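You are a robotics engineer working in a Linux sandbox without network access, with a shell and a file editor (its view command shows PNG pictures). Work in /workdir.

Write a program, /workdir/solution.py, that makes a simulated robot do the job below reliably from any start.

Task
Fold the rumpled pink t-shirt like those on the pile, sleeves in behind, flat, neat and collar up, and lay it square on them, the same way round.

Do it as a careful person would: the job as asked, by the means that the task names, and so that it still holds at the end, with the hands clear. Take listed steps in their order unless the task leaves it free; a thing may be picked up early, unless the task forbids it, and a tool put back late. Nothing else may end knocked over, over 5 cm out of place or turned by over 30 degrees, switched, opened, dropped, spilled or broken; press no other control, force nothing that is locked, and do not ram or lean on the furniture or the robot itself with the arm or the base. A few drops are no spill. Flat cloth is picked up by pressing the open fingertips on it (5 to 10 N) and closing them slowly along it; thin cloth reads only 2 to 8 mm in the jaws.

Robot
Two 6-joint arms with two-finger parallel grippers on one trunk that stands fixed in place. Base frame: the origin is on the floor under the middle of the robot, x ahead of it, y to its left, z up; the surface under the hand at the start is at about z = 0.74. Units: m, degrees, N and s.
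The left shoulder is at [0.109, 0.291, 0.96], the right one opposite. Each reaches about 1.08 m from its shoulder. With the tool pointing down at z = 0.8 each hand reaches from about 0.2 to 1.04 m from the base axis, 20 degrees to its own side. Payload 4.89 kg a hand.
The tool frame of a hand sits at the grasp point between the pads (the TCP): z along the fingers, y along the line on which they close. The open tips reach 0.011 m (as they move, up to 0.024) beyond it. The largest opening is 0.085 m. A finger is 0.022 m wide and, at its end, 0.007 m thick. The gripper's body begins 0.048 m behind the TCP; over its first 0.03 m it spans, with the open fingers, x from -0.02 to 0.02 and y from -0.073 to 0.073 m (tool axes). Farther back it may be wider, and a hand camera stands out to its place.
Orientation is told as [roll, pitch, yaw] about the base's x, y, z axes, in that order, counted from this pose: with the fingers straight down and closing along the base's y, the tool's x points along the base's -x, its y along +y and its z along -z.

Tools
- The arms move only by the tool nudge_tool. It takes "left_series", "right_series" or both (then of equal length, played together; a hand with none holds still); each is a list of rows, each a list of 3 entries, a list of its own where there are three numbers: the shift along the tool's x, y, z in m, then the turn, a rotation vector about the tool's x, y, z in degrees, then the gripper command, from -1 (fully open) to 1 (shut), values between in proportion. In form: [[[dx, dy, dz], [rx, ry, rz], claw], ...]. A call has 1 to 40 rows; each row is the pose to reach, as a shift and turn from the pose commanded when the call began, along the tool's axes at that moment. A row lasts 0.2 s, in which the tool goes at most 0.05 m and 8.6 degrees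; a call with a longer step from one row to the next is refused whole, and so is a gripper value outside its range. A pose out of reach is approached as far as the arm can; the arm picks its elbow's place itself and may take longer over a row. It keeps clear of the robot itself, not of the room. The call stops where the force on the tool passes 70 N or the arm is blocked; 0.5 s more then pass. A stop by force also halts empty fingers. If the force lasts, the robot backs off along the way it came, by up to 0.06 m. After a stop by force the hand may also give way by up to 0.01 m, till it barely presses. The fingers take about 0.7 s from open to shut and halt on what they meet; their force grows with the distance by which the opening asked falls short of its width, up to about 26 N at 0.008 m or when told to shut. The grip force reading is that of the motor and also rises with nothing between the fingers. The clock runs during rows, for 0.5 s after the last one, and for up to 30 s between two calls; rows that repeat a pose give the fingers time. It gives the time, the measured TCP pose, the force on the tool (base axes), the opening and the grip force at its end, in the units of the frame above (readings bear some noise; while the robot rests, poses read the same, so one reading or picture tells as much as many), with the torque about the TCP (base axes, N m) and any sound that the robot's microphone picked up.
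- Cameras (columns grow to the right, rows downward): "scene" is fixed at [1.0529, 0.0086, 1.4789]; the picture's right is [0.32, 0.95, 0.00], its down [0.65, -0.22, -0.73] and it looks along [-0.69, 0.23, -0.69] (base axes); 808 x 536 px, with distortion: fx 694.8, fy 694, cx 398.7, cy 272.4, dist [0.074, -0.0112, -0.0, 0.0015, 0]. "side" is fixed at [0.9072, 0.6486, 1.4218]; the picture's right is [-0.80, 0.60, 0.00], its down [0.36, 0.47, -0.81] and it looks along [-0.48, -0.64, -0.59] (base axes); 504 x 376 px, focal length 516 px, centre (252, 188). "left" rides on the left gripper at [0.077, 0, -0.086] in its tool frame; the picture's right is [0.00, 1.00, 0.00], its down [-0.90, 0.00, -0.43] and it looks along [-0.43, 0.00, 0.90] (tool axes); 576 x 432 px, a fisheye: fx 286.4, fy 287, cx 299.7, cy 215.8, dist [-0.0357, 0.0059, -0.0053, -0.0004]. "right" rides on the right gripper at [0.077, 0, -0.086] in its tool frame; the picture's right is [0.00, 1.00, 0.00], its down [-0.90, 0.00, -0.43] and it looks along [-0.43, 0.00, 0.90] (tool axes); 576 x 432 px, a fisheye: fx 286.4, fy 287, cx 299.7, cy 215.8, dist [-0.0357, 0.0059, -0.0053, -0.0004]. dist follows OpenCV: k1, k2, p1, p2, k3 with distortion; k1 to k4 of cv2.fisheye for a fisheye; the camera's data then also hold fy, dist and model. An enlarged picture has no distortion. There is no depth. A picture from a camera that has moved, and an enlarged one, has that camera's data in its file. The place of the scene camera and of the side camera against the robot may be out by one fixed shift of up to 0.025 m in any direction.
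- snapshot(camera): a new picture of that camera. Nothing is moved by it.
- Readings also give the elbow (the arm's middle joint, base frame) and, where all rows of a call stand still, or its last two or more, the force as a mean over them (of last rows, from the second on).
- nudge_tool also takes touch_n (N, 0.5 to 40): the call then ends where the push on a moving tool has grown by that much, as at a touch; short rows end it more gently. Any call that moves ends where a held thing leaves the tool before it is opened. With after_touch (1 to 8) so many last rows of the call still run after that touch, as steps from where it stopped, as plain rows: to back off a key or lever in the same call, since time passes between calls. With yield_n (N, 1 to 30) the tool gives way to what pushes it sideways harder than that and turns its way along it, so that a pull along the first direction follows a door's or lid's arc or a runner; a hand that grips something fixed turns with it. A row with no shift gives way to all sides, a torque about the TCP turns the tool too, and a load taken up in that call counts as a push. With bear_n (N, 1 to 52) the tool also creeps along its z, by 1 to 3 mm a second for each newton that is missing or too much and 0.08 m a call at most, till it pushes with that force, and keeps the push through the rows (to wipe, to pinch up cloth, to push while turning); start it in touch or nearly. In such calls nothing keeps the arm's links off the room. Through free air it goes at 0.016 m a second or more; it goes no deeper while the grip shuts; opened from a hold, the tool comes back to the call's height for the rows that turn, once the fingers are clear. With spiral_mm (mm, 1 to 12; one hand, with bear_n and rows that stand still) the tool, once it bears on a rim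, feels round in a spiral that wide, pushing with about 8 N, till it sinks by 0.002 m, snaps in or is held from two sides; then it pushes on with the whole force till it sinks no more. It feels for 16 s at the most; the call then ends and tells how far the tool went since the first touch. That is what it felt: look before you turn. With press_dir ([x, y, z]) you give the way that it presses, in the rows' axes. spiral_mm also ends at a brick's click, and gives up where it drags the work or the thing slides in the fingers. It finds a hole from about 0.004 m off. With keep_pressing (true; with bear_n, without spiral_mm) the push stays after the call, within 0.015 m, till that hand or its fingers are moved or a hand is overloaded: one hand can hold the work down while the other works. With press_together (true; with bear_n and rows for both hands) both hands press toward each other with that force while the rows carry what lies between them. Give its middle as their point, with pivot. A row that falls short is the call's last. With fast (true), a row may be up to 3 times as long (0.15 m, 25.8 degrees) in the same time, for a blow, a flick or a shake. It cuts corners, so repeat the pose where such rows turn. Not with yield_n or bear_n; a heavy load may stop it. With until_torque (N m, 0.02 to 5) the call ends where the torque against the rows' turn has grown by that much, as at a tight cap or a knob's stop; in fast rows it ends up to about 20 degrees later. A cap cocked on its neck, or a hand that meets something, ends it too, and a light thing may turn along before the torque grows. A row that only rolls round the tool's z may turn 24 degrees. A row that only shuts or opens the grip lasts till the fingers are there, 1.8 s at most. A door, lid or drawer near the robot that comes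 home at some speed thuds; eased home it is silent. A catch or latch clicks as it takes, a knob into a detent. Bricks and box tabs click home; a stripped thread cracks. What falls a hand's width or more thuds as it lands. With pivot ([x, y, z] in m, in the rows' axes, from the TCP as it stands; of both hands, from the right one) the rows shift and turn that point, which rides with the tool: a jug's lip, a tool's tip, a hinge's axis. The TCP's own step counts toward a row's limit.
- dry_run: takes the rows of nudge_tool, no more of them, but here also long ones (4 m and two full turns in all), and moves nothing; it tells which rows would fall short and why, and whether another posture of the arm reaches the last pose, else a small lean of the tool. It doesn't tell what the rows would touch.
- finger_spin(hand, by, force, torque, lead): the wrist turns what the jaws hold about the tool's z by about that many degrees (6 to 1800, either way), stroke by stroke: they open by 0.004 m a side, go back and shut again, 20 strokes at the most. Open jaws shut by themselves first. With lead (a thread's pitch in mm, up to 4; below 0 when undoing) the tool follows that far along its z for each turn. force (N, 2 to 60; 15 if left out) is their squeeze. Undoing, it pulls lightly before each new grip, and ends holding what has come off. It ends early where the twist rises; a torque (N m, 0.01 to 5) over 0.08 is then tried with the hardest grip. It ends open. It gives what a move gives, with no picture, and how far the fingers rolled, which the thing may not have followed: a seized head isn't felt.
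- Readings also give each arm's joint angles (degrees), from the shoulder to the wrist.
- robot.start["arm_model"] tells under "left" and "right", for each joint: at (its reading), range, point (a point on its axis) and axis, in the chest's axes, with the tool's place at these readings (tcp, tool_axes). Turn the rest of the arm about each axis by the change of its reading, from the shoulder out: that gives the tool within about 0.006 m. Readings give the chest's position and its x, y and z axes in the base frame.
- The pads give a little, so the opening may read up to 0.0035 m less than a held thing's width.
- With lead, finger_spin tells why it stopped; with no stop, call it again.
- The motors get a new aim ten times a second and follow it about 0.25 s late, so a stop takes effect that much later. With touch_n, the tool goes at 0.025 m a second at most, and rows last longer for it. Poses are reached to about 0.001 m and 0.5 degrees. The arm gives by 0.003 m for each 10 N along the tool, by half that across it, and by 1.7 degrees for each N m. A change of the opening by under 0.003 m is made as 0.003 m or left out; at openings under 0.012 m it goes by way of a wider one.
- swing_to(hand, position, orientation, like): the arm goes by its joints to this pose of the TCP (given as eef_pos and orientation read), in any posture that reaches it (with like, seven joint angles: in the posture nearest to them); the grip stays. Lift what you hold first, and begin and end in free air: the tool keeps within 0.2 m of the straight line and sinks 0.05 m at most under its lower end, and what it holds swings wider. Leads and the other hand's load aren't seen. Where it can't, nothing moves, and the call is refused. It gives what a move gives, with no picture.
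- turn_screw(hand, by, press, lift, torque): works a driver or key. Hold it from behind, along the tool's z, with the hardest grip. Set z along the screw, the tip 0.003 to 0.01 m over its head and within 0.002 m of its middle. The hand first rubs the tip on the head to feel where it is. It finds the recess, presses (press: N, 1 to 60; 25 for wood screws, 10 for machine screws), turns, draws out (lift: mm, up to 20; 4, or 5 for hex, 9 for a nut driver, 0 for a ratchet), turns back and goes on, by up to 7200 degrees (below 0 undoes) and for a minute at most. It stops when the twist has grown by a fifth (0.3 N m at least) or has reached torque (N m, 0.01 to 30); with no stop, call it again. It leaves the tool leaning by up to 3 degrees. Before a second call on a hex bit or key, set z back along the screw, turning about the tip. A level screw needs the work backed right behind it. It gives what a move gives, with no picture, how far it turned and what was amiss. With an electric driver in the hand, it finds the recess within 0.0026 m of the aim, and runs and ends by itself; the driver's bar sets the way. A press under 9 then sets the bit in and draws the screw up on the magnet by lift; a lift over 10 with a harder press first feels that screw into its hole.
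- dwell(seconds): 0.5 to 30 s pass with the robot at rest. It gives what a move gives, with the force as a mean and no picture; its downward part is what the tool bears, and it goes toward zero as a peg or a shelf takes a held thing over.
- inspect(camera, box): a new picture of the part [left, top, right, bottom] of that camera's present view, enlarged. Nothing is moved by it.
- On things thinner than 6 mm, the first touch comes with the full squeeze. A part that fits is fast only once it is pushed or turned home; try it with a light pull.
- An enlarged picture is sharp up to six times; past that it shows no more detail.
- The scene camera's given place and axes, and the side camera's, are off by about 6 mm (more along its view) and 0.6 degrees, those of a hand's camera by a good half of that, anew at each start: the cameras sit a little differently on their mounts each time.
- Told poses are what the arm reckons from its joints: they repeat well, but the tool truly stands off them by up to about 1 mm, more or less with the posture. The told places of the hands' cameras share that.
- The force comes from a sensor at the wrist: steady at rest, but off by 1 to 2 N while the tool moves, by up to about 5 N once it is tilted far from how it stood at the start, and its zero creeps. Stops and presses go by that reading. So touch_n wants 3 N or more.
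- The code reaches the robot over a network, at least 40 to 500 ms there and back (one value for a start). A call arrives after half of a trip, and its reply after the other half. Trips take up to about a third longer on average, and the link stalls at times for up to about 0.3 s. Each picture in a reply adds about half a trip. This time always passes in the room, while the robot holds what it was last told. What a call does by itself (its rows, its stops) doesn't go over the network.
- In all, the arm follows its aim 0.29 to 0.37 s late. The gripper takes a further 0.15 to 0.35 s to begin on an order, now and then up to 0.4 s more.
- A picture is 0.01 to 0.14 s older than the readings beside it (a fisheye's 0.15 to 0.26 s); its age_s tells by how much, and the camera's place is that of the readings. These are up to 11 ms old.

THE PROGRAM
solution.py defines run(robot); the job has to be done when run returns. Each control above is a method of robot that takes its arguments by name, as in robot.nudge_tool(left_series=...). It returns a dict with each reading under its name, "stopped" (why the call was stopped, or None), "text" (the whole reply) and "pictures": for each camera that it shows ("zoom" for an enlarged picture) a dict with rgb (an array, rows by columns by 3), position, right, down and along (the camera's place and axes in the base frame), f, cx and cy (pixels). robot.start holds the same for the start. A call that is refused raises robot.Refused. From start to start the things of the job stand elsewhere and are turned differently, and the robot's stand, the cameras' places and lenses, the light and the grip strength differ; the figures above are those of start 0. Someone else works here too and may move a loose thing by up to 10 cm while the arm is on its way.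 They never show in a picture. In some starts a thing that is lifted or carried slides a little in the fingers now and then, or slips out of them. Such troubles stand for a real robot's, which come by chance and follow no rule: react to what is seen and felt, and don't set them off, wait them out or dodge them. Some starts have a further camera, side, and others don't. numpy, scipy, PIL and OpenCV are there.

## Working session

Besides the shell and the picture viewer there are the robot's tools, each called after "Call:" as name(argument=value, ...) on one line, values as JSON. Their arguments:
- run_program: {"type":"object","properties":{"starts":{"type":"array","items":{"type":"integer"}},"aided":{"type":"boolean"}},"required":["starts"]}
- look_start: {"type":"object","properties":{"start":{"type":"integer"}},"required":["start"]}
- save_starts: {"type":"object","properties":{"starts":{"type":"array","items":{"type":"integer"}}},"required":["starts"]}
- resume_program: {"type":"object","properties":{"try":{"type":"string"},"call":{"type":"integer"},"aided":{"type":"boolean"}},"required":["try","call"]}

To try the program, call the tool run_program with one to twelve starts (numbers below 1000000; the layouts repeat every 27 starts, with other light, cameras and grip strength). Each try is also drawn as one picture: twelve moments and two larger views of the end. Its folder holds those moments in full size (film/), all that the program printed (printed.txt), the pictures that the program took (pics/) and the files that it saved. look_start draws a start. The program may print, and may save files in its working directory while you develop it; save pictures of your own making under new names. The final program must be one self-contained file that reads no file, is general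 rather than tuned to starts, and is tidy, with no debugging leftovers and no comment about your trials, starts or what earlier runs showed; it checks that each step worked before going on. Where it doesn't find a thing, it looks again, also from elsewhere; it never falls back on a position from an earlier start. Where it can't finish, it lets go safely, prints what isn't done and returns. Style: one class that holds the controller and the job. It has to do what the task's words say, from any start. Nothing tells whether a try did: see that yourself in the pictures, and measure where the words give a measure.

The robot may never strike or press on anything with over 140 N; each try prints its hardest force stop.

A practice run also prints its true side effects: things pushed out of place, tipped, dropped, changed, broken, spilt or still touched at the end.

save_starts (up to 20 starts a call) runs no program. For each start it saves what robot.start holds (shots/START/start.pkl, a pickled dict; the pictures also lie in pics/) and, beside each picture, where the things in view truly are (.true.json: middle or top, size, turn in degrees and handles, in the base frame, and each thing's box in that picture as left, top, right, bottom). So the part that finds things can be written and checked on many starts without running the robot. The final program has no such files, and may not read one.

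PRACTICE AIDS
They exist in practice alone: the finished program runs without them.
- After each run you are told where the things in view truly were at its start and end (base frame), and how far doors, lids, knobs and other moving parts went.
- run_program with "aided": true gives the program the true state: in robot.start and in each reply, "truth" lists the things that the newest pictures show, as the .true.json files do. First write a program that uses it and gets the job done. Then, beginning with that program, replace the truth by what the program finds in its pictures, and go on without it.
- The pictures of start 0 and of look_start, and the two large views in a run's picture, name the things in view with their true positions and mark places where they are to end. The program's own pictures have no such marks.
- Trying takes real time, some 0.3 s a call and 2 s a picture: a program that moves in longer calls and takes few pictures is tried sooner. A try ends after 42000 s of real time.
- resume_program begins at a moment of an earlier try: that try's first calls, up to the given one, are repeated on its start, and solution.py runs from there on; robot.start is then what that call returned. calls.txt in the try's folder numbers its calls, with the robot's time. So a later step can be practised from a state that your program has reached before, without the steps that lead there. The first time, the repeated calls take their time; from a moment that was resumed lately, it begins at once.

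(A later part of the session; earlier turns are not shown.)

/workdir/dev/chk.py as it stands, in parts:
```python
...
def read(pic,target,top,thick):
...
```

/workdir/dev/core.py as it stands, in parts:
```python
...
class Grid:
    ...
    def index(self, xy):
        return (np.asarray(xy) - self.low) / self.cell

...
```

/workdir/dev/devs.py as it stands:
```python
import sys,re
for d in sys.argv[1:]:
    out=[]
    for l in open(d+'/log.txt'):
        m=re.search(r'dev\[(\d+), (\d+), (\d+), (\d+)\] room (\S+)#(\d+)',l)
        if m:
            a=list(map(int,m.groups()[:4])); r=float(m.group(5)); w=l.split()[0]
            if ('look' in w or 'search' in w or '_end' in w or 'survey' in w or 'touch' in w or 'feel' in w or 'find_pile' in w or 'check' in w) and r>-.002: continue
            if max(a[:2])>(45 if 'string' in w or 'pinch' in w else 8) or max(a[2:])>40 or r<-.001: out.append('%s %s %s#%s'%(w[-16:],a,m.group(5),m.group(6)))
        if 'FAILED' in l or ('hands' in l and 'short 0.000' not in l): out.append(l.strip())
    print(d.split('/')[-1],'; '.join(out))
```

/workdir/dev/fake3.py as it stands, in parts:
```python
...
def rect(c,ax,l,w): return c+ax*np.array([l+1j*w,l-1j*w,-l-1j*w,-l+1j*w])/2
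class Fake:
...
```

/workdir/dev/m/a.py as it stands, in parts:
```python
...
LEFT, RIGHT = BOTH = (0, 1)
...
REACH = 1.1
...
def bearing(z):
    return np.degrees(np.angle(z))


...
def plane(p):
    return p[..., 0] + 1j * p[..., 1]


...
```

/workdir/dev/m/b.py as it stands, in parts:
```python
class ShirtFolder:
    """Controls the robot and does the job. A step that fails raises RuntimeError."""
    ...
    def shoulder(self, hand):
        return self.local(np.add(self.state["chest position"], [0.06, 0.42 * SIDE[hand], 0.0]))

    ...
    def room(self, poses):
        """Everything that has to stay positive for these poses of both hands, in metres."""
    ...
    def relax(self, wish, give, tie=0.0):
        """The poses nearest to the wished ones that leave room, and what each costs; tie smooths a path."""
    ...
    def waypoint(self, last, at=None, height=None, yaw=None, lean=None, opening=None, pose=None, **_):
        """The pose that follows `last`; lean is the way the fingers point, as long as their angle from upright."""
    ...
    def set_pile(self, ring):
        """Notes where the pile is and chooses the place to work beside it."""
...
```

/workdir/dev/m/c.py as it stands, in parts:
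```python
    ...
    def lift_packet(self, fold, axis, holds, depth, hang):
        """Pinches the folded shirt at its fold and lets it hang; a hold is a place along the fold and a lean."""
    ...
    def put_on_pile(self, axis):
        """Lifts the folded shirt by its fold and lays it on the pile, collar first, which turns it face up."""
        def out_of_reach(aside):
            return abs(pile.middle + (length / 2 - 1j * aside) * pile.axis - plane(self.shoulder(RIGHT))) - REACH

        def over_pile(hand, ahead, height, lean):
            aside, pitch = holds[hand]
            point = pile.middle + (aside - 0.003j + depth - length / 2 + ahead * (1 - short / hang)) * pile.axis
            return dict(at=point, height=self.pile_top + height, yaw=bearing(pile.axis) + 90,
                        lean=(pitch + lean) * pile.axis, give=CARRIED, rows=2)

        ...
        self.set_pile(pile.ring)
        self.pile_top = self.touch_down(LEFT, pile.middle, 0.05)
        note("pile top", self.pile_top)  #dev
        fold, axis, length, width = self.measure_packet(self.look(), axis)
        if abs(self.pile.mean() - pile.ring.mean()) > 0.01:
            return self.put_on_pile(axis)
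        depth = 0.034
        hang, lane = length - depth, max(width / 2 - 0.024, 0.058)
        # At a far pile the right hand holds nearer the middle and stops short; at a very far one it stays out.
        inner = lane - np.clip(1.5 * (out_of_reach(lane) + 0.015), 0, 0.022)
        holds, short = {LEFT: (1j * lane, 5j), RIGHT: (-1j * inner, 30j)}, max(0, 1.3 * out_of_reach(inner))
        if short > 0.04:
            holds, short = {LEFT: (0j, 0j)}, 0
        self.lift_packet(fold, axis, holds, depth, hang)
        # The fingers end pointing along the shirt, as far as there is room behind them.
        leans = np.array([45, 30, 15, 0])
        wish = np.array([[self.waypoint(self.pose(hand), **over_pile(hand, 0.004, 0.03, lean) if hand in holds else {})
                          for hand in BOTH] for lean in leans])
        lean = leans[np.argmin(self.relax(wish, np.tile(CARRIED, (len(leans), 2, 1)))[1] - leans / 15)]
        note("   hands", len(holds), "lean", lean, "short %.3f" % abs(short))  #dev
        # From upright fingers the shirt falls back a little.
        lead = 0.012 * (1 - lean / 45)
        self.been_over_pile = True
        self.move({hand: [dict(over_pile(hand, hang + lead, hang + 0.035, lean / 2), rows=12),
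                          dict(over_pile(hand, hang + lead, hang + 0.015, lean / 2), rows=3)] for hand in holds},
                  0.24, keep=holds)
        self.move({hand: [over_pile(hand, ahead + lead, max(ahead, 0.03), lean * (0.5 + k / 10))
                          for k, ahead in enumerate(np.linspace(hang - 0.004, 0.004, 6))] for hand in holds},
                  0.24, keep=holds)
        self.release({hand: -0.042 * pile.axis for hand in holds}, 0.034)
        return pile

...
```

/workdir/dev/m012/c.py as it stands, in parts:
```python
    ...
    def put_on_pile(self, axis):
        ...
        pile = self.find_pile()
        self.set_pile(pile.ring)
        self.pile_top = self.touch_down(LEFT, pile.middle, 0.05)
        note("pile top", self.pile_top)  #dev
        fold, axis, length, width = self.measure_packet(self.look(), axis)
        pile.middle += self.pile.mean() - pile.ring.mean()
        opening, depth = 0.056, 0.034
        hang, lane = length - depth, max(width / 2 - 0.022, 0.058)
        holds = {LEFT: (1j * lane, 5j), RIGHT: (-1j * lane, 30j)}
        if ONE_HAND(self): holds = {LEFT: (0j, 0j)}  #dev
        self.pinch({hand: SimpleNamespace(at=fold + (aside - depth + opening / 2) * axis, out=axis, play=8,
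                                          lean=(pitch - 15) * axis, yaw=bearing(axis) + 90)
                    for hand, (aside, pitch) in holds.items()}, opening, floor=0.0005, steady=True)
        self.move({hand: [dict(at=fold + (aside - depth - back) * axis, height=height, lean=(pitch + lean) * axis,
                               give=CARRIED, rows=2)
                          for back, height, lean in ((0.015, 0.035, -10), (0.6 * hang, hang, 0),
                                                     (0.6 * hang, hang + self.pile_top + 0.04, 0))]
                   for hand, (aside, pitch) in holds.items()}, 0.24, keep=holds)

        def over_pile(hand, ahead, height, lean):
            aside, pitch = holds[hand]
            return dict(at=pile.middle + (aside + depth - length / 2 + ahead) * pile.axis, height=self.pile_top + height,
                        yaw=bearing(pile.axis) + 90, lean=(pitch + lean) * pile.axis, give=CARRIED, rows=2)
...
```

```bash
cd /workdir && for n in 0 15 21 23 10 19 8; do echo $n; grep -h "^pile (\|packet (\|hands\|table" /tmp/fake/$n/log.txt | head -4| cut -c1-120; done; cat dev/land.py
```

```text
0
table [ 0.44  -0.184  0.74 ] 0.0 heap (0.112+0.327j) pile (0.159+0.706j) span 0.604 near 0.012 mid 0.260
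feel_table/touch_down  t=4.2 r=1 n=8 | 0.268 0.424 0.030 -4 0 0 F0 w50.0 | -0.020 -0.056 0.520 0 3 0 F0 w85.0 dev[0, 0, 
feel_table/touch_down  t=7.8 r=1 n=14 | 0.268 0.424 0.001 -4 0 0 F0 w50.0 | -0.020 -0.056 0.520 0 3 0 F0 w85.0 dev[0, 0,
feel_table/touch_down  t=9.2 r=1 n=3 | 0.268 0.424 0.200 -4 0 0 F0 w50.0 | -0.020 -0.056 0.520 0 3 0 F0 w85.0 dev[0, 0, 
15
table [ 0.568 -0.236  0.74 ] 0.0 heap (0.125+0.355j) pile (0.177+0.705j) span 0.596 near 0.012 mid 0.260
feel_table/touch_down  t=4.6 r=29 n=10 | 0.292 0.440 0.030 -6 0 0 F0 w50.0 | -0.148 -0.004 0.520 0 3 0 F0 w85.0 dev[0, 0
feel_table/touch_down  t=8.2 r=29 n=14 | 0.292 0.440 0.001 -6 0 0 F0 w50.0 | -0.148 -0.004 0.520 0 3 0 F0 w85.0 dev[0, 0
feel_table/touch_down  t=9.6 r=29 n=3 | 0.292 0.440 0.200 -6 0 0 F0 w50.0 | -0.148 -0.004 0.520 0 3 0 F0 w85.0 dev[0, 0,
21
table [ 0.552 -0.26   0.74 ] 0.0 heap (0.117+0.446j) pile (0.179+0.699j) span 0.600 near 0.012 mid 0.260
feel_table/touch_down  t=4.4 r=44 n=9 | 0.232 0.364 0.030 -14 0 0 F0 w50.0 | -0.132 0.020 0.520 0 3 0 F0 w85.0 dev[0, 0,
feel_table/touch_down  t=8.0 r=44 n=14 | 0.232 0.364 0.001 -14 0 0 F0 w50.0 | -0.132 0.020 0.520 0 3 0 F0 w85.0 dev[0, 0
feel_table/touch_down  t=9.4 r=44 n=3 | 0.232 0.364 0.200 -14 0 0 F0 w50.0 | -0.132 0.020 0.520 0 3 0 F0 w85.0 dev[0, 0,
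23
table [ 0.488 -0.172  0.74 ] 0.0 heap (0.151+0.286j) pile (0.173+0.685j) span 0.600 near 0.012 mid 0.260
feel_table/touch_down  t=4.4 r=1 n=8 | 0.208 0.432 0.030 -2 0 0 F0 w50.0 | -0.068 -0.068 0.520 0 3 0 F0 w85.0 dev[0, 0, 
feel_table/touch_down  t=8.0 r=1 n=14 | 0.208 0.432 0.001 -2 0 0 F0 w50.0 | -0.068 -0.068 0.520 0 3 0 F0 w85.0 dev[0, 0,
feel_table/touch_down  t=9.4 r=1 n=3 | 0.208 0.432 0.200 -2 0 0 F0 w50.0 | -0.068 -0.068 0.520 0 3 0 F0 w85.0 dev[0, 0, 
10
table [ 0.552 -0.268  0.74 ] 0.0 heap (0.181+0.415j) pile (0.175+0.695j) span 0.604 near 0.012 mid 0.268
feel_table/touch_down  t=4.6 r=13 n=10 | 0.288 0.328 0.030 -16 0 0 F0 w50.0 | -0.132 0.028 0.520 0 3 0 F0 w85.0 dev[0, 0
feel_table/touch_down  t=8.2 r=13 n=14 | 0.288 0.328 0.001 -16 0 0 F0 w50.0 | -0.132 0.028 0.520 0 3 0 F0 w85.0 dev[0, 0
feel_table/touch_down  t=9.6 r=13 n=3 | 0.288 0.328 0.200 -16 0 0 F0 w50.0 | -0.132 0.028 0.520 0 3 0 F0 w85.0 dev[0, 0,
19
table [ 0.476 -0.208  0.74 ] 0.0 heap (0.148+0.412j) pile (0.182+0.701j) span 0.604 near 0.012 mid 0.260
feel_table/touch_down  t=4.4 r=28 n=9 | 0.248 0.328 0.030 -14 0 0 F0 w50.0 | -0.056 -0.032 0.520 0 3 0 F0 w85.0 dev[0, 0
feel_table/touch_down  t=8.0 r=28 n=14 | 0.248 0.328 0.001 -14 0 0 F0 w50.0 | -0.056 -0.032 0.520 0 3 0 F0 w85.0 dev[0, 
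feel_table/touch_down  t=9.4 r=28 n=3 | 0.248 0.328 0.200 -14 0 0 F0 w50.0 | -0.056 -0.032 0.520 0 3 0 F0 w85.0 dev[0, 0
8
table [ 0.448 -0.184  0.74 ] 0.0 heap (0.145+0.318j) pile (0.182+0.706j) span 0.604 near 0.012 mid 0.260
feel_table/touch_down  t=4.4 r=44 n=8 | 0.204 0.464 0.030 -1 0 0 F0 w50.0 | -0.028 -0.056 0.520 0 3 0 F0 w85.0 dev[0, 0,
feel_table/touch_down  t=8.0 r=44 n=14 | 0.204 0.464 0.001 -1 0 0 F0 w50.0 | -0.028 -0.056 0.520 0 3 0 F0 w85.0 dev[0, 0
feel_table/touch_down  t=9.4 r=44 n=3 | 0.204 0.464 0.200 -1 0 0 F0 w50.0 | -0.028 -0.056 0.520 0 3 0 F0 w85.0 dev[0, 0,
import sys,json,glob,pickle,numpy as np
sys.path.insert(0,'/workdir/dev')
from fake3 import m,Fake,rect
np.set_printoptions(legacy='1.25',suppress=True,linewidth=200)
for n in range(27):
    f=Fake(n); S=m.ShirtFolder(f); S.origin=np.array([f.o.real,f.o.imag,.74]); S.axes=m.Rotation.from_euler('z',np.angle(f.turn)).as_matrix()
    c,ax=(f.pc-f.o)/f.turn,f.pa/f.turn; ax*=np.sign(ax.real); S.set_pile(rect(c,ax,.229,.189))
    S.neighbours=[(c+.14-.08j,c+1+1j,.13),(1j*(S.pile.imag.max()+.012),c+1+1j,.28)]
    out=[]
    for u,h,lean in ((.105,.245,30),(0.01,.135,38),(-.075,.074,45)):
        w=np.array([[S.waypoint(np.zeros(7),c+(u+.06j*s)*ax,h,m.bearing(ax)+90,(lean+1j*p)*ax,0) for s,p in ((1,8),(-1,28))]])
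        q,cost=S.relax(w,np.array([[[.002,.002,.001,10,8,30]]*2])); d=(q-w)[0]
        out.append('L%s R%s %2.0f/%2.0fmm r%.3f#%-2d'%(q[0,0,3:6].round().astype(int),q[0,1,3:6].round().astype(int),*(1000*np.linalg.norm(d[:,:3],axis=1)),S.room(q).min(),S.room(q).argmin()))
    print('%2d ax%3.0f'%(n,m.bearing(ax)),' | '.join(out))
```

```bash
cd /workdir && for n in 0 15 21 23 10 19 8; do echo $n $(grep -h "^pile (\|^packet (\|   hands" /tmp/fake/$n/log.txt | head -3| cut -c1-80); done
cat > /tmp/r.py <<'E'
import sys,numpy as np
sys.path.insert(0,'/workdir/dev')
from fake3 import m,Fake,rect
np.set_printoptions(legacy='1.25',suppress=True,linewidth=200)
for n in (15,23,21,10,8,0):
    f=Fake(n); S=m.ShirtFolder(f); S.origin=np.array([f.o.real,f.o.imag,.74])
    c,ax=(f.pc-f.o),f.pa; ax*=np.sign(ax.real); S.set_pile(rect(c,ax,.229,.189))
    for pl,pr,ll,lr in ((5,30,.064,-.07),(5,38,.064,-.05),(5,45,.064,-.045)):
      out=[]
      for u,h,lean in ((.11,.24,25),(.10,.235,45),(.09,.225,55),(-.073,.07,45)):
        w=np.array([[S.waypoint(np.zeros(7),c+(u+1j*s)*ax,h,m.bearing(ax)+90,(lean+1j*p)*ax,0) for s,p in ((ll,pl),(lr,pr))]])
        q,cost=S.relax(w,np.array([[[.002,.002,.001,10,8,30]]*2])); d=(q-w)[0]
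        out.append('L%s R%s %2.0f/%2.0f r%.3f#%-2d'%(q[0,0,3:6].round().astype(int),q[0,1,3:6].round().astype(int),*(1000*np.linalg.norm(d[:,:3],axis=1)),S.room(q).min(),S.room(q).argmin()))
      print('%2d'%n,pr,' | '.join(out))
E
python3 /tmp/r.py
```

```text
0 pile (0.1601+0.7015j) axis 2.0 1266 0 packet (0.232+0.26j) axis -0.0 size 0.226 0.184 extent 0.226 0.200 hands 2 lean 45 short 0.000
15 pile (0.1743+0.6994j) axis -4.9 1266 0 packet (0.232+0.26j) axis 0.0 size 0.226 0.184 extent 0.226 0.200 hands 1 lean 45 short 0.000
21 pile (0.1765+0.6997j) axis 6.0 1242 0 packet (0.232+0.26j) axis 0.0 size 0.226 0.184 extent 0.226 0.200 hands 1 lean 45 short 0.000
23 pile (0.1719+0.6967j) axis -1.0 1247 0 packet (0.232+0.26j) axis 0.0 size 0.226 0.184 extent 0.226 0.200 hands 1 lean 45 short 0.000
10 pile (0.1761+0.7j) axis 1.2 1246 0 packet (0.232+0.268j) axis 0.0 size 0.226 0.184 extent 0.226 0.200 hands 2 lean 45 short 0.032
19 pile (0.1764+0.7005j) axis 3.0 1267 0 packet (0.232+0.26j) axis 0.0 size 0.226 0.184 extent 0.226 0.200 hands 2 lean 45 short 0.030
8 pile (0.1726+0.6997j) axis 1.9 1248 0 packet (0.232+0.26j) axis -0.0 size 0.226 0.184 extent 0.226 0.200 hands 2 lean 30 short 0.026
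15 30 L[ 85   5 -25] R[ 79  53 -56]  0/17 r0.000#12 | L[ 85   5 -45] R[ 91  42 -63]  0/12 r0.001#12 | L[ 87   6 -52] R[ 96  38 -64]  0/ 6 r0.002#12 | L[ 92  10 -38] R[ 87  32 -52]  0/ 0 r0.008#10
15 38 L[ 85   5 -25] R[ 69  61 -46]  0/31 r-0.002#12 | L[ 85   5 -45] R[ 86  48 -59]  0/25 r-0.001#12 | L[ 87   6 -53] R[ 90  43 -61]  0/19 r-0.000#12 | L[ 92  10 -35] R[ 86  40 -55]  0/ 0 r0.008#10
15 45 L[ 85   5 -25] R[ 66  64 -41]  0/34 r-0.002#12 | L[ 85   5 -45] R[ 80  53 -57]  0/29 r-0.001#12 | L[ 87   6 -53] R[ 86  48 -60]  0/23 r-0.001#12 | L[ 91  10 -44] R[ 90  50 -46]  0/ 0 r0.007#10
23 30 L[ 89   5 -25] R[ 82  55 -53]  0/18 r-0.000#12 | L[ 89   5 -45] R[ 97  42 -63]  0/12 r0.001#12 | L[ 94   7 -54] R[101  38 -64]  0/ 7 r0.002#12 | L[ 95   9 -45] R[ 94  34 -46]  0/ 0 r0.008#10
23 38 L[ 89   5 -25] R[ 74  61 -45]  0/32 r-0.002#12 | L[ 89   5 -45] R[ 90  49 -60]  0/26 r-0.001#12 | L[ 93   7 -55] R[ 96  44 -61]  0/21 r-0.000#12 | L[ 94   9 -45] R[ 96  43 -46]  0/ 0 r0.007#10
23 45 L[ 89   5 -25] R[ 71  64 -40]  0/36 r-0.002#12 | L[ 89   5 -45] R[ 85  54 -57]  0/30 r-0.002#12 | L[ 93   7 -54] R[ 91  48 -59]  0/24 r-0.001#12 | L[ 95   9 -45] R[ 94  49 -45]  0/ 0 r0.008#10
21 30 L[ 96   5 -25] R[ 86  46 -61]  0/15 r0.000#12 | L[ 96   5 -45] R[ 96  38 -65]  0/ 9 r0.001#12 | L[ 97   6 -54] R[100  34 -65]  0/ 3 r0.003#12 | L[ 96   5 -45] R[ 96  30 -45]  0/ 0 r0.012#24
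21 38 L[ 96   5 -25] R[ 74  58 -51]  0/27 r-0.001#12 | L[ 96   5 -45] R[ 89  45 -61]  0/20 r-0.000#12 | L[ 97   6 -55] R[ 94  41 -63]  0/13 r0.000#12 | L[ 95   4 -45] R[ 97  39 -45]  0/ 0 r0.011#24
21 45 L[ 96   5 -25] R[ 69  62 -45]  0/30 r-0.002#12 | L[ 96   5 -45] R[ 84  50 -59]  0/23 r-0.001#12 | L[ 97   6 -55] R[ 90  45 -60]  0/16 r0.000#12 | L[ 96   5 -45] R[ 96  45 -45]  0/ 0 r0.014#24
10 30 L[ 91   5 -25] R[ 95  37 -64]  0/ 3 r0.004#12 | L[ 91   5 -45] R[ 95  34 -61]  0/ 0 r0.007#12 | L[ 93   7 -45] R[ 92  31 -58]  0/ 0 r0.009#10 | L[ 95   7 -45] R[ 95  32 -45]  0/ 0 r0.008#10
10 38 L[ 91   5 -25] R[ 79  53 -56]  0/13 r0.001#12 | L[ 91   5 -45] R[ 89  45 -62]  0/ 7 r0.002#12 | L[ 94   7 -49] R[ 93  41 -62]  0/ 2 r0.004#12 | L[ 94   8 -46] R[ 96  42 -45]  0/ 0 r0.007#10
10 45 L[ 91   5 -25] R[ 68  61 -44]  0/16 r0.000#12 | L[ 91   5 -45] R[ 83  50 -58]  0/10 r0.001#12 | L[ 94   7 -49] R[ 88  46 -61]  0/ 5 r0.003#12 | L[ 95   8 -45] R[ 94  47 -45]  0/ 0 r0.008#10
 8 30 L[ 92   5 -25] R[ 98  36 -60]  0/ 1 r0.007#12 | L[ 92   5 -45] R[ 96  34 -57]  0/ 0 r0.008#12 | L[ 94   7 -49] R[ 94  32 -57]  0/ 0 r0.009#10 | L[ 94   7 -45] R[ 94  31 -45]  0/ 0 r0.009#10
 8 38 L[ 92   5 -25] R[ 89  50 -58]  0/ 9 r0.001#12 | L[ 92   5 -45] R[ 95  45 -61]  0/ 4 r0.003#12 | L[ 95   7 -52] R[ 97  42 -61]  0/ 1 r0.006#12 | L[ 94   7 -45] R[ 96  41 -45]  0/ 0 r0.008#10
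 8 45 L[ 92   5 -25] R[ 75  61 -44]  0/12 r0.001#12 | L[ 92   5 -45] R[ 89  51 -58]  0/ 7 r0.002#12 | L[ 96   7 -54] R[ 93  47 -59]  0/ 2 r0.004#12 | L[ 94   7 -45] R[ 94  46 -45]  0/ 0 r0.009#10
 0 30 L[ 92   5 -25] R[ 95  34 -52]  0/ 0 r0.008#12 | L[ 92   5 -45] R[ 94  32 -52]  0/ 0 r0.010#12 | L[ 94   7 -46] R[ 93  31 -56]  0/ 0 r0.010#10 | L[ 95   7 -40] R[ 94  32 -46]  0/ 0 r0.009#10
 0 38 L[ 92   5 -25] R[ 96  44 -60]  0/ 2 r0.005#12 | L[ 92   5 -45] R[ 95  41 -57]  0/ 0 r0.007#12 | L[ 93   6 -44] R[ 93  39 -58]  0/ 0 r0.010#10 | L[ 95   7 -40] R[ 95  41 -46]  0/ 0 r0.008#10
 0 45 L[ 92   5 -25] R[ 90  50 -57]  0/ 4 r0.003#12 | L[ 92   5 -45] R[ 93  48 -57]  0/ 1 r0.006#12 | L[ 94   7 -47] R[ 93  46 -56]  0/ 0 r0.010#10 | L[ 95   7 -40] R[ 94  46 -45]  0/ 0 r0.009#10
```

```bash
cd /workdir && python3 - <<'E'
c=open('/workdir/dev/m/c.py').read()
def rep(s,x,y):
    assert s.count(x)==1,(s.count(x),x); return s.replace(x,y)
i=c.index("        # At a far pile the right hand"); j=c.index("        self.lift_packet(")
c=c[:i]+'''        holds = {LEFT: (1j * lane, 5j), RIGHT: (-1j * lane, 30j)}
        # At a far pile the hands lean more and stop short; at a very far one the left hand works alone.
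        strain = abs(pile.middle + (length / 2 - 1j * lane) * pile.axis - plane(self.shoulder(RIGHT))) - REACH
        if strain > 0.04:
            holds, strain = {LEFT: (0j, 0j)}, -1
        short = max(0, 1.3 * strain)
'''+c[j:]
i=c.index("        def out_of_reach"); j=c.index("        def over_pile")
c=c[:i]+c[j:]
c=rep(c,'''        lead = 0.012 * (1 - lean / 45)
''','''        lead, first = 0.012 * (1 - lean / 45), np.interp(strain, [-0.035, 0.015], [lean / 2, 52])
''')
c=rep(c,'''hang + 0.035, lean / 2), rows=12),''','''hang + 0.035, first), rows=12),''')
c=rep(c,'''hang + 0.015, lean / 2), rows=3)]''','''hang + 0.015, first), rows=3)]''')
c=rep(c,'''max(ahead, 0.03), lean * (0.5 + k / 10))
                          for k, ahead in enumerate(np.linspace(hang - 0.004, 0.004, 6))] for hand in holds},''',
'''max(ahead, 0.03), tilt)
                          for ahead, tilt in np.linspace([hang - 0.004, first], [0.004, lean], 6)] for hand in holds},''')
open('/workdir/dev/m/c.py','w').write(c)
E
sed -i 's/^REACH = .*/REACH = 1.105/' dev/m/a.py; ./mk.sh
export OMP_NUM_THREADS=1 OPENBLAS_NUM_THREADS=1; (python3 dev/fake3.py 15 21 18 7 > /tmp/f1.txt &  python3 dev/fake3.py 23 10 8 25 > /tmp/f2.txt; wait); cat /tmp/f1.txt /tmp/f2.txt | grep -v lies| cut -c1-200; for n in 15 21 23 10 8 18 7 25; do echo $n; grep -A2 "   hands" /tmp/fake/$n/log.txt | head -3| cut -c1-200 | sed 's/attempt.*n=//'; done;  python3 dev/devs.py /tmp/fake/{15,21,23,10,8,18,7,25} | cut -c1-600
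```

```text
15 clock 216 cpu 19
21 clock 201 cpu 16
18 clock 203 cpu 20
7 clock 199 cpu 19
23 clock 217 cpu 18
10 clock 203 cpu 20
8 clock 200 cpu 19
25 clock 201 cpu 17
15
   hands 2 lean 45 short 0.030
17 | 0.263 0.757 0.246 85 5 -52 F0 w3.0 | 0.249 0.619 0.245 95 39 -65 F0 w3.0 dev[0, 3, 0, 14] room 0.002#12  
13 | 0.105 0.771 0.069 92 10 -42 F0 w3.0 | 0.093 0.635 0.069 89 34 -48 F0 w3.0 dev[0, 1, 7, 11] room 0.003#12  
21
   hands 2 lean 45 short 0.027
17 | 0.255 0.773 0.246 96 5 -52 F0 w3.0 | 0.268 0.637 0.246 100 34 -66 F0 w3.0 dev[0, 1, 0, 15] room 0.004#12  
12 | 0.095 0.756 0.069 96 5 -45 F0 w3.0 | 0.109 0.621 0.069 96 30 -45 F0 w3.0 dev[0, 0, 1, 11] room 0.006#12  
23
   hands 2 lean 45 short 0.030
17 | 0.257 0.760 0.236 89 5 -51 F0 w3.0 | 0.252 0.621 0.236 100 39 -64 F0 w3.0 dev[0, 3, 1, 14] room 0.002#12  
13 | 0.097 0.763 0.059 94 9 -45 F0 w3.0 | 0.095 0.627 0.059 93 33 -46 F0 w3.0 dev[0, 1, 5, 10] room 0.003#12  
10
   hands 2 lean 45 short 0.006
17 | 0.282 0.767 0.236 91 5 -46 F0 w3.0 | 0.284 0.630 0.236 96 36 -64 F0 w3.0 dev[0, 1, 0, 20] room 0.004#12  
13 | 0.100 0.763 0.059 94 8 -46 F0 w3.0 | 0.102 0.627 0.059 93 32 -45 F0 w3.0 dev[0, 0, 4, 15] room 0.005#12  
8
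   hands 2 lean 45 short 0.000
17 | 0.283 0.768 0.245 92 5 -42 F0 w3.0 | 0.287 0.632 0.245 99 36 -63 F0 w3.0 dev[0, 1, 0, 22] room 0.005#12  
14 | 0.095 0.762 0.068 94 7 -46 F0 w3.0 | 0.100 0.626 0.068 93 31 -45 F0 w3.0 dev[0, 0, 3, 17] room 0.005#12  
18
   hands 2 lean 30 short 0.000
15 | 0.283 0.775 0.237 96 5 -15 F0 w3.0 | 0.297 0.639 0.237 96 30 -15 F0 w3.0 dev[0, 0, 0, 0] room 0.013#24  
12 | 0.095 0.752 0.061 93 -1 -7 F0 w3.0 | 0.110 0.620 0.060 96 30 -30 F0 w3.0 dev[4, 0, 23, 2] room -0.002#10  
7
   hands 2 lean 45 short 0.000
15 | 0.283 0.769 0.237 92 5 -22 F0 w3.0 | 0.288 0.633 0.237 92 30 -22 F0 w3.0 dev[0, 0, 0, 0] room 0.013#24  
12 | 0.095 0.762 0.060 94 7 -46 F0 w3.0 | 0.100 0.626 0.060 94 32 -45 F0 w3.0 dev[0, 0, 4, 3] room 0.007#10  
25
   hands 2 lean 30 short 0.000
15 | 0.257 0.769 0.236 89 5 -15 F0 w3.0 | 0.255 0.633 0.236 89 30 -15 F0 w3.0 dev[0, 0, 0, 0] room 0.013#24  
12 | 0.069 0.772 0.059 92 12 -6 F0 w3.0 | 0.067 0.637 0.059 89 30 -32 F0 w3.0 dev[0, 0, 24, 7] room 0.007#10  
15 w/spread [0, 0, 43, 37] 0.007#12; w/spread [0, 0, 22, 43] 0.008#12; w/spread [0, 0, 37, 41] 0.007#0; hands 2 lean 45 short 0.030
21 w/spread [0, 0, 41, 33] 0.007#12; hands 2 lean 45 short 0.027
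23 w/spread [0, 0, 7, 45] 0.008#12; _pile/touch_down [0, 0, 0, 0] -0.003#10; hands 2 lean 45 short 0.030
10 w/spread [0, 0, 41, 33] 0.007#12; _pile/touch_down [0, 0, 0, 0] -0.003#10; hands 2 lean 45 short 0.006
8 
18 w/spread [5, 0, 26, 2] -0.005#9; empt/put_on_pile [4, 0, 23, 2] -0.002#10
7 _pile/touch_down [0, 0, 0, 0] -0.004#10
25 _pile/touch_down [0, 0, 0, 0] -0.003#10
```

```bash
cd /workdir && python3 - <<'E'
c=open('/workdir/dev/m/c.py').read()
def rep(s,x,y):
    assert s.count(x)==1,(s.count(x),x); return s.replace(x,y)
c=rep(c,"holds, strain = {LEFT: (0j, 0j)}, -1","holds, strain = {LEFT: (0j, 0j)}, -0.01")
open('/workdir/dev/m/c.py','w').write(c)
E
sed -i 's/^DEV_LIMIT = .*/DEV_LIMIT = 430/' dev/m/dbg.py; ./mk.sh
export OMP_NUM_THREADS=1 OPENBLAS_NUM_THREADS=1; (python3 dev/fake3.py 1 4 > /tmp/f1.txt &  python3 dev/fake3.py 11 > /tmp/f2.txt; wait); cat /tmp/f1.txt /tmp/f2.txt | cut -c1-200;  python3 dev/devs.py /tmp/fake/{1,4,11} | cut -c1-600; grep -h "_end" /tmp/fake/{1,4,11,18,25,23,15}/log.txt | grep -v find_pile| cut -c1-200; cp solution.py dev/sol_013.py; rm -rf dev/m013; cp -r dev/m dev/m013
```

```text
The shirt lies folded on the pile.
1 clock 213 cpu 19
The shirt lies folded on the pile.
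4 clock 202 cpu 20
Starting again, as redo on trial
The shirt lies folded on the pile.
11 clock 365 cpu 34
1 w/spread [0, 0, 8, 48] 0.008#12
4 w/string_out [2, 0, 41, 0] 0.008#0; w/spread [0, 0, 43, 20] 0.007#0; w/spread [0, 0, 48, 7] 0.008#0; _pile/touch_down [0, 0, 0, 0] -0.003#10
11 w/spread [11, 0, 32, 2] -0.005#9; FAILED redo on trial; w/spread [8, 0, 31, 2] -0.005#9
check_pile/_end        t=207.4 r=20 n=40 | 0.183 0.683 0.100 12 0 1 F0 w85.0 | 0.201 0.056 0.456 8 2 0 F0 w85.0 dev[0, 0, 13, 0] room 0.009#10  
check_pile/_end        t=211.8 r=20 n=18 | 0.209 0.729 0.200 12 0 3 F0 w85.0 | 0.201 0.056 0.456 8 2 0 F0 w85.0  
check_pile/_end        t=209.6 r=20 n=40 | 0.208 0.724 0.099 16 -6 7 F0 w85.0 | 0.422 0.126 0.444 8 -6 0 F0 w85.0 dev[0, 0, 12, 0] room 0.008#10  
check_pile/_end        t=212.4 r=20 n=10 | 0.208 0.724 0.200 16 -2 2 F0 w85.0 | 0.422 0.126 0.444 8 -6 0 F0 w85.0  
check_pile/_end        t=211.6 r=19 n=40 | 0.211 0.671 0.041 1 -3 11 F0 w85.0 | 0.218 0.059 0.453 8 0 0 F0 w85.0 dev[0, 0, 31, 0] room 0.004#10  
check_pile/_end        t=215.8 r=19 n=17 | 0.212 0.711 0.200 5 -4 4 F0 w85.0 | 0.218 0.059 0.453 8 0 0 F0 w85.0  
check_pile/_end        t=210.8 r=20 n=40 | 0.212 0.671 0.099 -5 -3 5 F0 w85.0 | 0.184 0.054 0.458 8 4 0 F0 w85.0 dev[0, 0, 18, 0] room 0.006#10  
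check_pile/_end        t=215.0 r=20 n=17 | 0.215 0.711 0.200 -3 -4 2 F0 w85.0 | 0.184 0.054 0.458 8 4 0 F0 w85.0  
```

Call:
run_program(starts=[0,4,11,1,28,15,23,21,8,18,25,16], aided=true)

```text
start 0: the program ran to its end; ended at 447 s after 230 calls; force stops 0; side effects: none; picture: runs/013_start0/film.png
truly, at the start (base frame, m): pink t-shirt middle [0.562, 0.148, 0.77], its own corners (two of the hem, then the upper outer ends) [[0.533, 0.171, 0.741], [0.562, 0.222, 0.742], [0.531, 0.193, 0.763], [0.594, 0.137, 0.741]], the middle of its top edge [0.615, 0.196, 0.742], 21% lying open; folded pink t-shirt middle [0.6, 0.517, 0.771], turned -88.0 degrees; folded pink t-shirt middle [0.599, 0.509, 0.75], turned -91.0 degrees; star pane middle [0.797, 0.547, 0.798], turned 90.0 degrees; house pane middle [0.797, 0.663, 0.798], turned 90.0 degrees; moon pane middle [0.883, 0.547, 0.798], turned 90.0 degrees; pane rack middle [0.84, 0.605, 0.751], turned 90.0 degrees; tree pane middle [0.883, 0.663, 0.798], turned 90.0 degrees
truly, at the end (base frame, m): pink t-shirt middle [0.657, 0.081, 0.744], its own corners (two of the hem, then the upper outer ends) [[0.877, 0.24, 0.748], [0.877, -0.06, 0.751], [0.554, -0.164, 0.745], [0.552, 0.294, 0.746]], the middle of its top edge [0.467, 0.079, 0.742], 96% lying open; folded pink t-shirt middle [0.6, 0.517, 0.771], turned -88.0 degrees; folded pink t-shirt middle [0.599, 0.509, 0.75], turned -91.0 degrees
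Starting again, as the arms find no clear way

start 4: the program ran to its end; ended at 497 s after 250 calls; force stops 0; side effects: none; picture: runs/013_start4/film.png
truly, at the start (base frame, m): pink t-shirt middle [0.657, -0.172, 0.77], its own corners (two of the hem, then the upper outer ends) [[0.621, -0.172, 0.741], [0.611, -0.114, 0.742], [0.605, -0.155, 0.763], [0.69, -0.161, 0.741]], the middle of its top edge [0.668, -0.101, 0.743], 21% lying open; folded pink t-shirt middle [0.67, 0.176, 0.771], turned -92.0 degrees; folded pink t-shirt middle [0.668, 0.166, 0.75], turned -94.0 degrees; star pane middle [0.847, 0.197, 0.798], turned 90.0 degrees
truly, at the end (base frame, m): pink t-shirt middle [0.661, 0.174, 0.798], its own corners (two of the hem, then the upper outer ends) [[0.756, 0.213, 0.791], [0.744, 0.153, 0.791], [0.698, 0.224, 0.805], [0.678, 0.124, 0.799]], the middle of its top edge [0.777, 0.175, 0.783], 25% lying open; folded pink t-shirt middle [0.669, 0.176, 0.771], turned -92.0 degrees; folded pink t-shirt middle [0.668, 0.166, 0.75], turned -94.0 degrees; star pane middle [0.847, 0.197, 0.798], turned 90.0 degrees; house pane middle [0.847, 0.313, 0.798], turned 90.0 degrees; moon pane middle [0.933, 0.197, 0.798], turned 90.0 degrees; pane rack middle [0.89, 0.255, 0.751], turned 90.0 degrees; tree pane middle [0.933, 0.313, 0.798], turned 90.0 degrees
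Starting again, as redo on trial
Spreading again, as the shirt did not trail out
The shirt lies folded on the pile.

start 11: the program ran to its end; ended at 451 s after 242 calls; force stops 0; side effects: none; picture: runs/013_start11/film.png
truly, at the start (base frame, m): pink t-shirt middle [0.425, -0.154, 0.77], its own corners (two of the hem, then the upper outer ends) [[0.398, -0.129, 0.741], [0.43, -0.08, 0.742], [0.398, -0.106, 0.763], [0.456, -0.168, 0.741]], the middle of its top edge [0.481, -0.11, 0.743], 21% lying open; star pane middle [0.597, 0.247, 0.798], turned 90.0 degrees; moon pane middle [0.683, 0.247, 0.798], turned 90.0 degrees; folded pink t-shirt middle [0.405, 0.195, 0.771], turned -75.0 degrees; folded pink t-shirt middle [0.407, 0.193, 0.75], turned -77.0 degrees; pane rack middle [0.64, 0.305, 0.751], turned 90.0 degrees; house pane middle [0.597, 0.363, 0.798], turned 90.0 degrees; tree pane middle [0.683, 0.363, 0.798], turned 90.0 degrees
truly, at the end (base frame, m): pink t-shirt middle [0.612, -0.177, 0.747], its own corners (two of the hem, then the upper outer ends) [[0.807, -0.079, 0.764], [0.754, -0.277, 0.758], [0.493, -0.295, 0.75], [0.506, 0.035, 0.75]], the middle of its top edge [0.419, -0.196, 0.745], 78% lying open; moon pane middle [0.683, 0.247, 0.798], turned 90.0 degrees; star pane middle [0.597, 0.247, 0.798], turned 90.0 degrees
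Starting again, as redo on trial

start 1: the program ran to its end; ended at 287 s after 138 calls; force stops 0; side effects: none; picture: runs/013_start1/film.png
truly, at the start (base frame, m): pink t-shirt middle [0.712, 0.228, 0.77], its own corners (two of the hem, then the upper outer ends) [[0.676, 0.232, 0.741], [0.672, 0.291, 0.742], [0.662, 0.25, 0.763], [0.746, 0.236, 0.741]], the middle of its top edge [0.731, 0.298, 0.743], 21% lying open; folded pink t-shirt middle [0.668, 0.578, 0.771], turned -78.0 degrees; folded pink t-shirt middle [0.67, 0.576, 0.75], turned -81.0 degrees; star pane middle [0.847, 0.597, 0.798], turned 90.0 degrees; house pane middle [0.847, 0.713, 0.798], turned 90.0 degrees
truly, at the end (base frame, m): pink t-shirt middle [0.671, 0.58, 0.796], its own corners (two of the hem, then the upper outer ends) [[0.758, 0.608, 0.791], [0.75, 0.582, 0.791], [0.715, 0.64, 0.807], [0.688, 0.553, 0.79]], the middle of its top edge [0.784, 0.608, 0.776], 26% lying open; folded pink t-shirt middle [0.668, 0.578, 0.771], turned -78.0 degrees; folded pink t-shirt middle [0.67, 0.576, 0.75], turned -81.0 degrees; star pane middle [0.847, 0.597, 0.798], turned 90.0 degrees; house pane middle [0.847, 0.713, 0.798], turned 90.0 degrees; moon pane middle [0.933, 0.597, 0.798], turned 90.0 degrees; pane rack middle [0.89, 0.655, 0.751], turned 90.0 degrees; tree pane middle [0.933, 0.713, 0.798], turned 90.0 degrees
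The shirt lies folded on the pile.

start 28: the program ran to its end; ended at 340 s after 193 calls; force stops 0; side effects: none; picture: runs/013_start28/film.png
truly, at the start (base frame, m): pink t-shirt middle [0.712, 0.229, 0.77], its own corners (two of the hem, then the upper outer ends) [[0.676, 0.232, 0.741], [0.672, 0.291, 0.742], [0.662, 0.25, 0.763], [0.746, 0.236, 0.741]], the middle of its top edge [0.731, 0.298, 0.743], 21% lying open; folded pink t-shirt middle [0.668, 0.578, 0.771], turned -78.0 degrees; folded pink t-shirt middle [0.67, 0.576, 0.75], turned -81.0 degrees
truly, at the end (base frame, m): pink t-shirt middle [0.675, 0.579, 0.797], its own corners (two of the hem, then the upper outer ends) [[0.756, 0.651, 0.789], [0.757, 0.562, 0.783], [0.765, 0.574, 0.792], [0.677, 0.562, 0.803]], the middle of its top edge [0.773, 0.615, 0.785], 27% lying open; folded pink t-shirt middle [0.668, 0.578, 0.771], turned -78.0 degrees; folded pink t-shirt middle [0.67, 0.576, 0.75], turned -81.0 degrees; star pane middle [0.847, 0.597, 0.798], turned 90.0 degrees; house pane middle [0.847, 0.713, 0.798], turned 90.0 degrees; moon pane middle [0.933, 0.597, 0.798], turned 90.0 degrees; pane rack middle [0.89, 0.655, 0.751], turned 90.0 degrees; tree pane middle [0.933, 0.713, 0.798], turned 90.0 degrees
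Starting again, as an arm did not get through: it fell short
The shirt lies folded on the pile.

start 15: the program ran to its end; ended at 504 s after 252 calls; force stops 0; side effects: none; picture: runs/013_start15/film.png
truly, at the start (base frame, m): pink t-shirt middle [0.709, 0.122, 0.77], its own corners (two of the hem, then the upper outer ends) [[0.674, 0.129, 0.741], [0.675, 0.188, 0.742], [0.661, 0.148, 0.763], [0.743, 0.127, 0.741]], the middle of its top edge [0.734, 0.189, 0.743], 21% lying open; folded pink t-shirt middle [0.742, 0.463, 0.771], turned -95.0 degrees; folded pink t-shirt middle [0.74, 0.45, 0.75], turned -97.0 degrees
truly, at the end (base frame, m): pink t-shirt middle [0.755, 0.465, 0.8], its own corners (two of the hem, then the upper outer ends) [[0.813, 0.504, 0.783], [0.814, 0.418, 0.783], [0.779, 0.455, 0.804], [0.773, 0.47, 0.801]], the middle of its top edge [0.86, 0.463, 0.777], 26% lying open; folded pink t-shirt middle [0.742, 0.463, 0.771], turned -95.0 degrees; folded pink t-shirt middle [0.74, 0.45, 0.75], turned -97.0 degrees; star pane middle [0.947, 0.547, 0.798], turned 90.0 degrees; moon pane middle [1.033, 0.547, 0.798], turned 90.0 degrees; house pane middle [0.947, 0.663, 0.798], turned 90.0 degrees; pane rack middle [0.99, 0.605, 0.751], turned 90.0 degrees; tree pane middle [1.033, 0.663, 0.798], turned 90.0 degrees
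Starting again, as the shirt does not lie square on the pile
The shirt lies folded on the pile.

start 23: the program ran to its end; ended at 264 s after 138 calls; force stops 0; side effects: none; picture: runs/013_start23/film.png
truly, at the start (base frame, m): pink t-shirt middle [0.652, 0.118, 0.77], its own corners (two of the hem, then the upper outer ends) [[0.624, 0.142, 0.741], [0.654, 0.192, 0.742], [0.623, 0.164, 0.763], [0.684, 0.105, 0.741]], the middle of its top edge [0.706, 0.165, 0.743], 21% lying open; folded pink t-shirt middle [0.66, 0.525, 0.771], turned -91.0 degrees; folded pink t-shirt middle [0.659, 0.515, 0.75], turned -94.0 degrees; star pane middle [0.847, 0.547, 0.798], turned 90.0 degrees; house pane middle [0.847, 0.663, 0.798], turned 90.0 degrees; moon pane middle [0.933, 0.547, 0.798], turned 90.0 degrees; pane rack middle [0.89, 0.605, 0.751], turned 90.0 degrees; tree pane middle [0.933, 0.663, 0.798], turned 90.0 degrees
truly, at the end (base frame, m): pink t-shirt middle [0.651, 0.525, 0.794], its own corners (two of the hem, then the upper outer ends) [[0.738, 0.558, 0.788], [0.734, 0.492, 0.787], [0.706, 0.518, 0.787], [0.683, 0.499, 0.787]], the middle of its top edge [0.769, 0.534, 0.783], 29% lying open; folded pink t-shirt middle [0.66, 0.525, 0.771], turned -92.0 degrees; folded pink t-shirt middle [0.659, 0.515, 0.75], turned -94.0 degrees; star pane middle [0.847, 0.547, 0.798], turned 90.0 degrees; house pane middle [0.847, 0.663, 0.798], turned 90.0 degrees; moon pane middle [0.933, 0.547, 0.798], turned 90.0 degrees; pane rack middle [0.89, 0.605, 0.751], turned 90.0 degrees; tree pane middle [0.933, 0.663, 0.798], turned 90.0 degrees
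The shirt lies folded on the pile.

start 21: the program ran to its end; ended at 256 s after 139 calls; force stops 0; side effects: none; picture: runs/013_start21/film.png
truly, at the start (base frame, m): pink t-shirt middle [0.684, 0.192, 0.77], its own corners (two of the hem, then the upper outer ends) [[0.652, 0.209, 0.741], [0.671, 0.265, 0.742], [0.646, 0.231, 0.763], [0.718, 0.186, 0.741]], the middle of its top edge [0.728, 0.249, 0.742], 21% lying open; folded pink t-shirt middle [0.728, 0.44, 0.771], turned -84.0 degrees; folded pink t-shirt middle [0.73, 0.435, 0.75], turned -87.0 degrees
truly, at the end (base frame, m): pink t-shirt middle [0.721, 0.439, 0.796], its own corners (two of the hem, then the upper outer ends) [[0.81, 0.475, 0.786], [0.795, 0.407, 0.783], [0.791, 0.468, 0.801], [0.747, 0.408, 0.794]], the middle of its top edge [0.83, 0.457, 0.783], 26% lying open; folded pink t-shirt middle [0.728, 0.44, 0.771], turned -84.0 degrees; folded pink t-shirt middle [0.73, 0.435, 0.75], turned -87.0 degrees; star pane middle [0.897, 0.547, 0.798], turned 90.0 degrees; moon pane middle [0.983, 0.547, 0.798], turned 90.0 degrees; house pane middle [0.897, 0.663, 0.798], turned 90.0 degrees; pane rack middle [0.94, 0.605, 0.751], turned 90.0 degrees; tree pane middle [0.983, 0.663, 0.798], turned 90.0 degrees
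The shirt lies folded on the pile.

start 8: the program ran to its end; ended at 425 s after 237 calls; force stops 0; side effects: none; picture: runs/013_start8/film.png
truly, at the start (base frame, m): pink t-shirt middle [0.604, 0.138, 0.77], its own corners (two of the hem, then the upper outer ends) [[0.568, 0.135, 0.741], [0.552, 0.191, 0.742], [0.55, 0.15, 0.763], [0.635, 0.152, 0.741]], the middle of its top edge [0.608, 0.21, 0.742], 21% lying open; folded pink t-shirt middle [0.62, 0.515, 0.771], turned -88.0 degrees; folded pink t-shirt middle [0.619, 0.508, 0.75], turned -90.0 degrees; star pane middle [0.797, 0.547, 0.798], turned 90.0 degrees; house pane middle [0.797, 0.663, 0.798], turned 90.0 degrees; moon pane middle [0.883, 0.547, 0.798], turned 90.0 degrees; pane rack middle [0.84, 0.605, 0.751], turned 90.0 degrees; tree pane middle [0.883, 0.663, 0.798], turned 90.0 degrees; leaflet middle [0.546, 0.87, 0.873], turned 90.0 degrees
truly, at the end (base frame, m): pink t-shirt middle [0.613, 0.516, 0.794], its own corners (two of the hem, then the upper outer ends) [[0.708, 0.568, 0.795], [0.708, 0.488, 0.788], [0.646, 0.531, 0.8], [0.634, 0.491, 0.789]], the middle of its top edge [0.719, 0.541, 0.788], 28% lying open; folded pink t-shirt middle [0.62, 0.515, 0.771], turned -88.0 degrees; folded pink t-shirt middle [0.619, 0.508, 0.75], turned -90.0 degrees; star pane middle [0.797, 0.547, 0.798], turned 90.0 degrees; house pane middle [0.797, 0.663, 0.798], turned 90.0 degrees; moon pane middle [0.883, 0.547, 0.798], turned 90.0 degrees; pane rack middle [0.84, 0.605, 0.751], turned 90.0 degrees; tree pane middle [0.883, 0.663, 0.798], turned 90.0 degrees
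Starting again, as the arms find no clear way
The shirt lies folded on the pile.

start 18: the program ran to its end; ended at 205 s after 113 calls; force stops 0; side effects: none; picture: runs/013_start18/film.png
truly, at the start (base frame, m): pink t-shirt middle [0.466, -0.105, 0.77], its own corners (two of the hem, then the upper outer ends) [[0.433, -0.089, 0.741], [0.449, -0.033, 0.742], [0.427, -0.067, 0.763], [0.5, -0.108, 0.741]], the middle of its top edge [0.507, -0.045, 0.743], 21% lying open; star pane middle [0.597, 0.247, 0.798], turned 90.0 degrees; moon pane middle [0.683, 0.247, 0.798], turned 90.0 degrees; folded pink t-shirt middle [0.425, 0.221, 0.771], turned -84.0 degrees; folded pink t-shirt middle [0.427, 0.216, 0.75], turned -87.0 degrees; pane rack middle [0.64, 0.305, 0.751], turned 90.0 degrees; house pane middle [0.597, 0.363, 0.798], turned 90.0 degrees
truly, at the end (base frame, m): pink t-shirt middle [0.421, 0.226, 0.797], its own corners (two of the hem, then the upper outer ends) [[0.488, 0.292, 0.783], [0.489, 0.211, 0.786], [0.46, 0.202, 0.801], [0.436, 0.18, 0.794]], the middle of its top edge [0.542, 0.256, 0.772], 27% lying open; folded pink t-shirt middle [0.425, 0.221, 0.771], turned -84.0 degrees; star pane middle [0.597, 0.247, 0.798], turned 90.0 degrees; folded pink t-shirt middle [0.427, 0.216, 0.75], turned -87.0 degrees; house pane middle [0.597, 0.363, 0.798], turned 90.0 degrees; moon pane middle [0.683, 0.247, 0.798], turned 90.0 degrees; pane rack middle [0.64, 0.305, 0.751], turned 90.0 degrees; tree pane middle [0.683, 0.363, 0.798], turned 90.0 degrees
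The shirt lies folded on the pile.

start 25: the program ran to its end; ended at 259 s after 138 calls; force stops 0; side effects: none; picture: runs/013_start25/film.png
truly, at the start (base frame, m): pink t-shirt middle [0.463, -0.017, 0.77], its own corners (two of the hem, then the upper outer ends) [[0.43, 0.0, 0.741], [0.448, 0.056, 0.742], [0.424, 0.022, 0.763], [0.496, -0.022, 0.741]], the middle of its top edge [0.505, 0.041, 0.743], 21% lying open; star pane middle [0.647, 0.397, 0.798], turned 90.0 degrees; moon pane middle [0.733, 0.397, 0.798], turned 90.0 degrees; pane rack middle [0.69, 0.455, 0.751], turned 90.0 degrees; house pane middle [0.647, 0.513, 0.798], turned 90.0 degrees; folded pink t-shirt middle [0.435, 0.382, 0.771], turned -91.0 degrees; tree pane middle [0.733, 0.513, 0.798], turned 90.0 degrees; folded pink t-shirt middle [0.433, 0.371, 0.75], turned -94.0 degrees
truly, at the end (base frame, m): pink t-shirt middle [0.43, 0.381, 0.795], its own corners (two of the hem, then the upper outer ends) [[0.518, 0.438, 0.785], [0.5, 0.344, 0.791], [0.467, 0.41, 0.807], [0.453, 0.342, 0.792]], the middle of its top edge [0.546, 0.381, 0.783], 28% lying open; folded pink t-shirt middle [0.435, 0.382, 0.771], turned -91.0 degrees; folded pink t-shirt middle [0.433, 0.371, 0.75], turned -94.0 degrees; star pane middle [0.647, 0.397, 0.798], turned 90.0 degrees; house pane middle [0.647, 0.513, 0.798], turned 90.0 degrees; moon pane middle [0.733, 0.397, 0.798], turned 90.0 degrees; pane rack middle [0.69, 0.455, 0.751], turned 90.0 degrees; tree pane middle [0.733, 0.513, 0.798], turned 90.0 degrees; leaflet middle [0.396, 0.72, 0.873], turned 90.0 degrees
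The shirt lies folded on the pile.

start 16: the program ran to its end; ended at 279 s after 138 calls; force stops 0; side effects: none; picture: runs/013_start16/film.png
truly, at the start (base frame, m): pink t-shirt middle [0.638, 0.015, 0.77], its own corners (two of the hem, then the upper outer ends) [[0.632, 0.051, 0.741], [0.687, 0.071, 0.742], [0.645, 0.07, 0.763], [0.655, -0.014, 0.741]], the middle of its top edge [0.71, 0.017, 0.743], 21% lying open; folded pink t-shirt middle [0.817, 0.256, 0.771], turned -130.0 degrees; folded pink t-shirt middle [0.815, 0.25, 0.75], turned -132.0 degrees; star pane middle [1.021, 0.177, 0.798], turned 45.0 degrees
truly, at the end (base frame, m): pink t-shirt middle [0.821, 0.258, 0.792], its own corners (two of the hem, then the upper outer ends) [[0.913, 0.279, 0.787], [0.844, 0.194, 0.789], [0.894, 0.255, 0.795], [0.821, 0.204, 0.793]], the middle of its top edge [0.922, 0.181, 0.764], 31% lying open; folded pink t-shirt middle [0.817, 0.256, 0.771], turned -130.0 degrees; folded pink t-shirt middle [0.815, 0.25, 0.75], turned -132.0 degrees; star pane middle [1.021, 0.177, 0.798], turned 45.0 degrees; moon pane middle [1.082, 0.116, 0.798], turned 45.0 degrees; house pane middle [1.103, 0.259, 0.798], turned 45.0 degrees; pane rack middle [1.092, 0.187, 0.751], turned 45.0 degrees; tree pane middle [1.164, 0.198, 0.798], turned 45.0 degrees
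The shirt lies folded on the pile.
```

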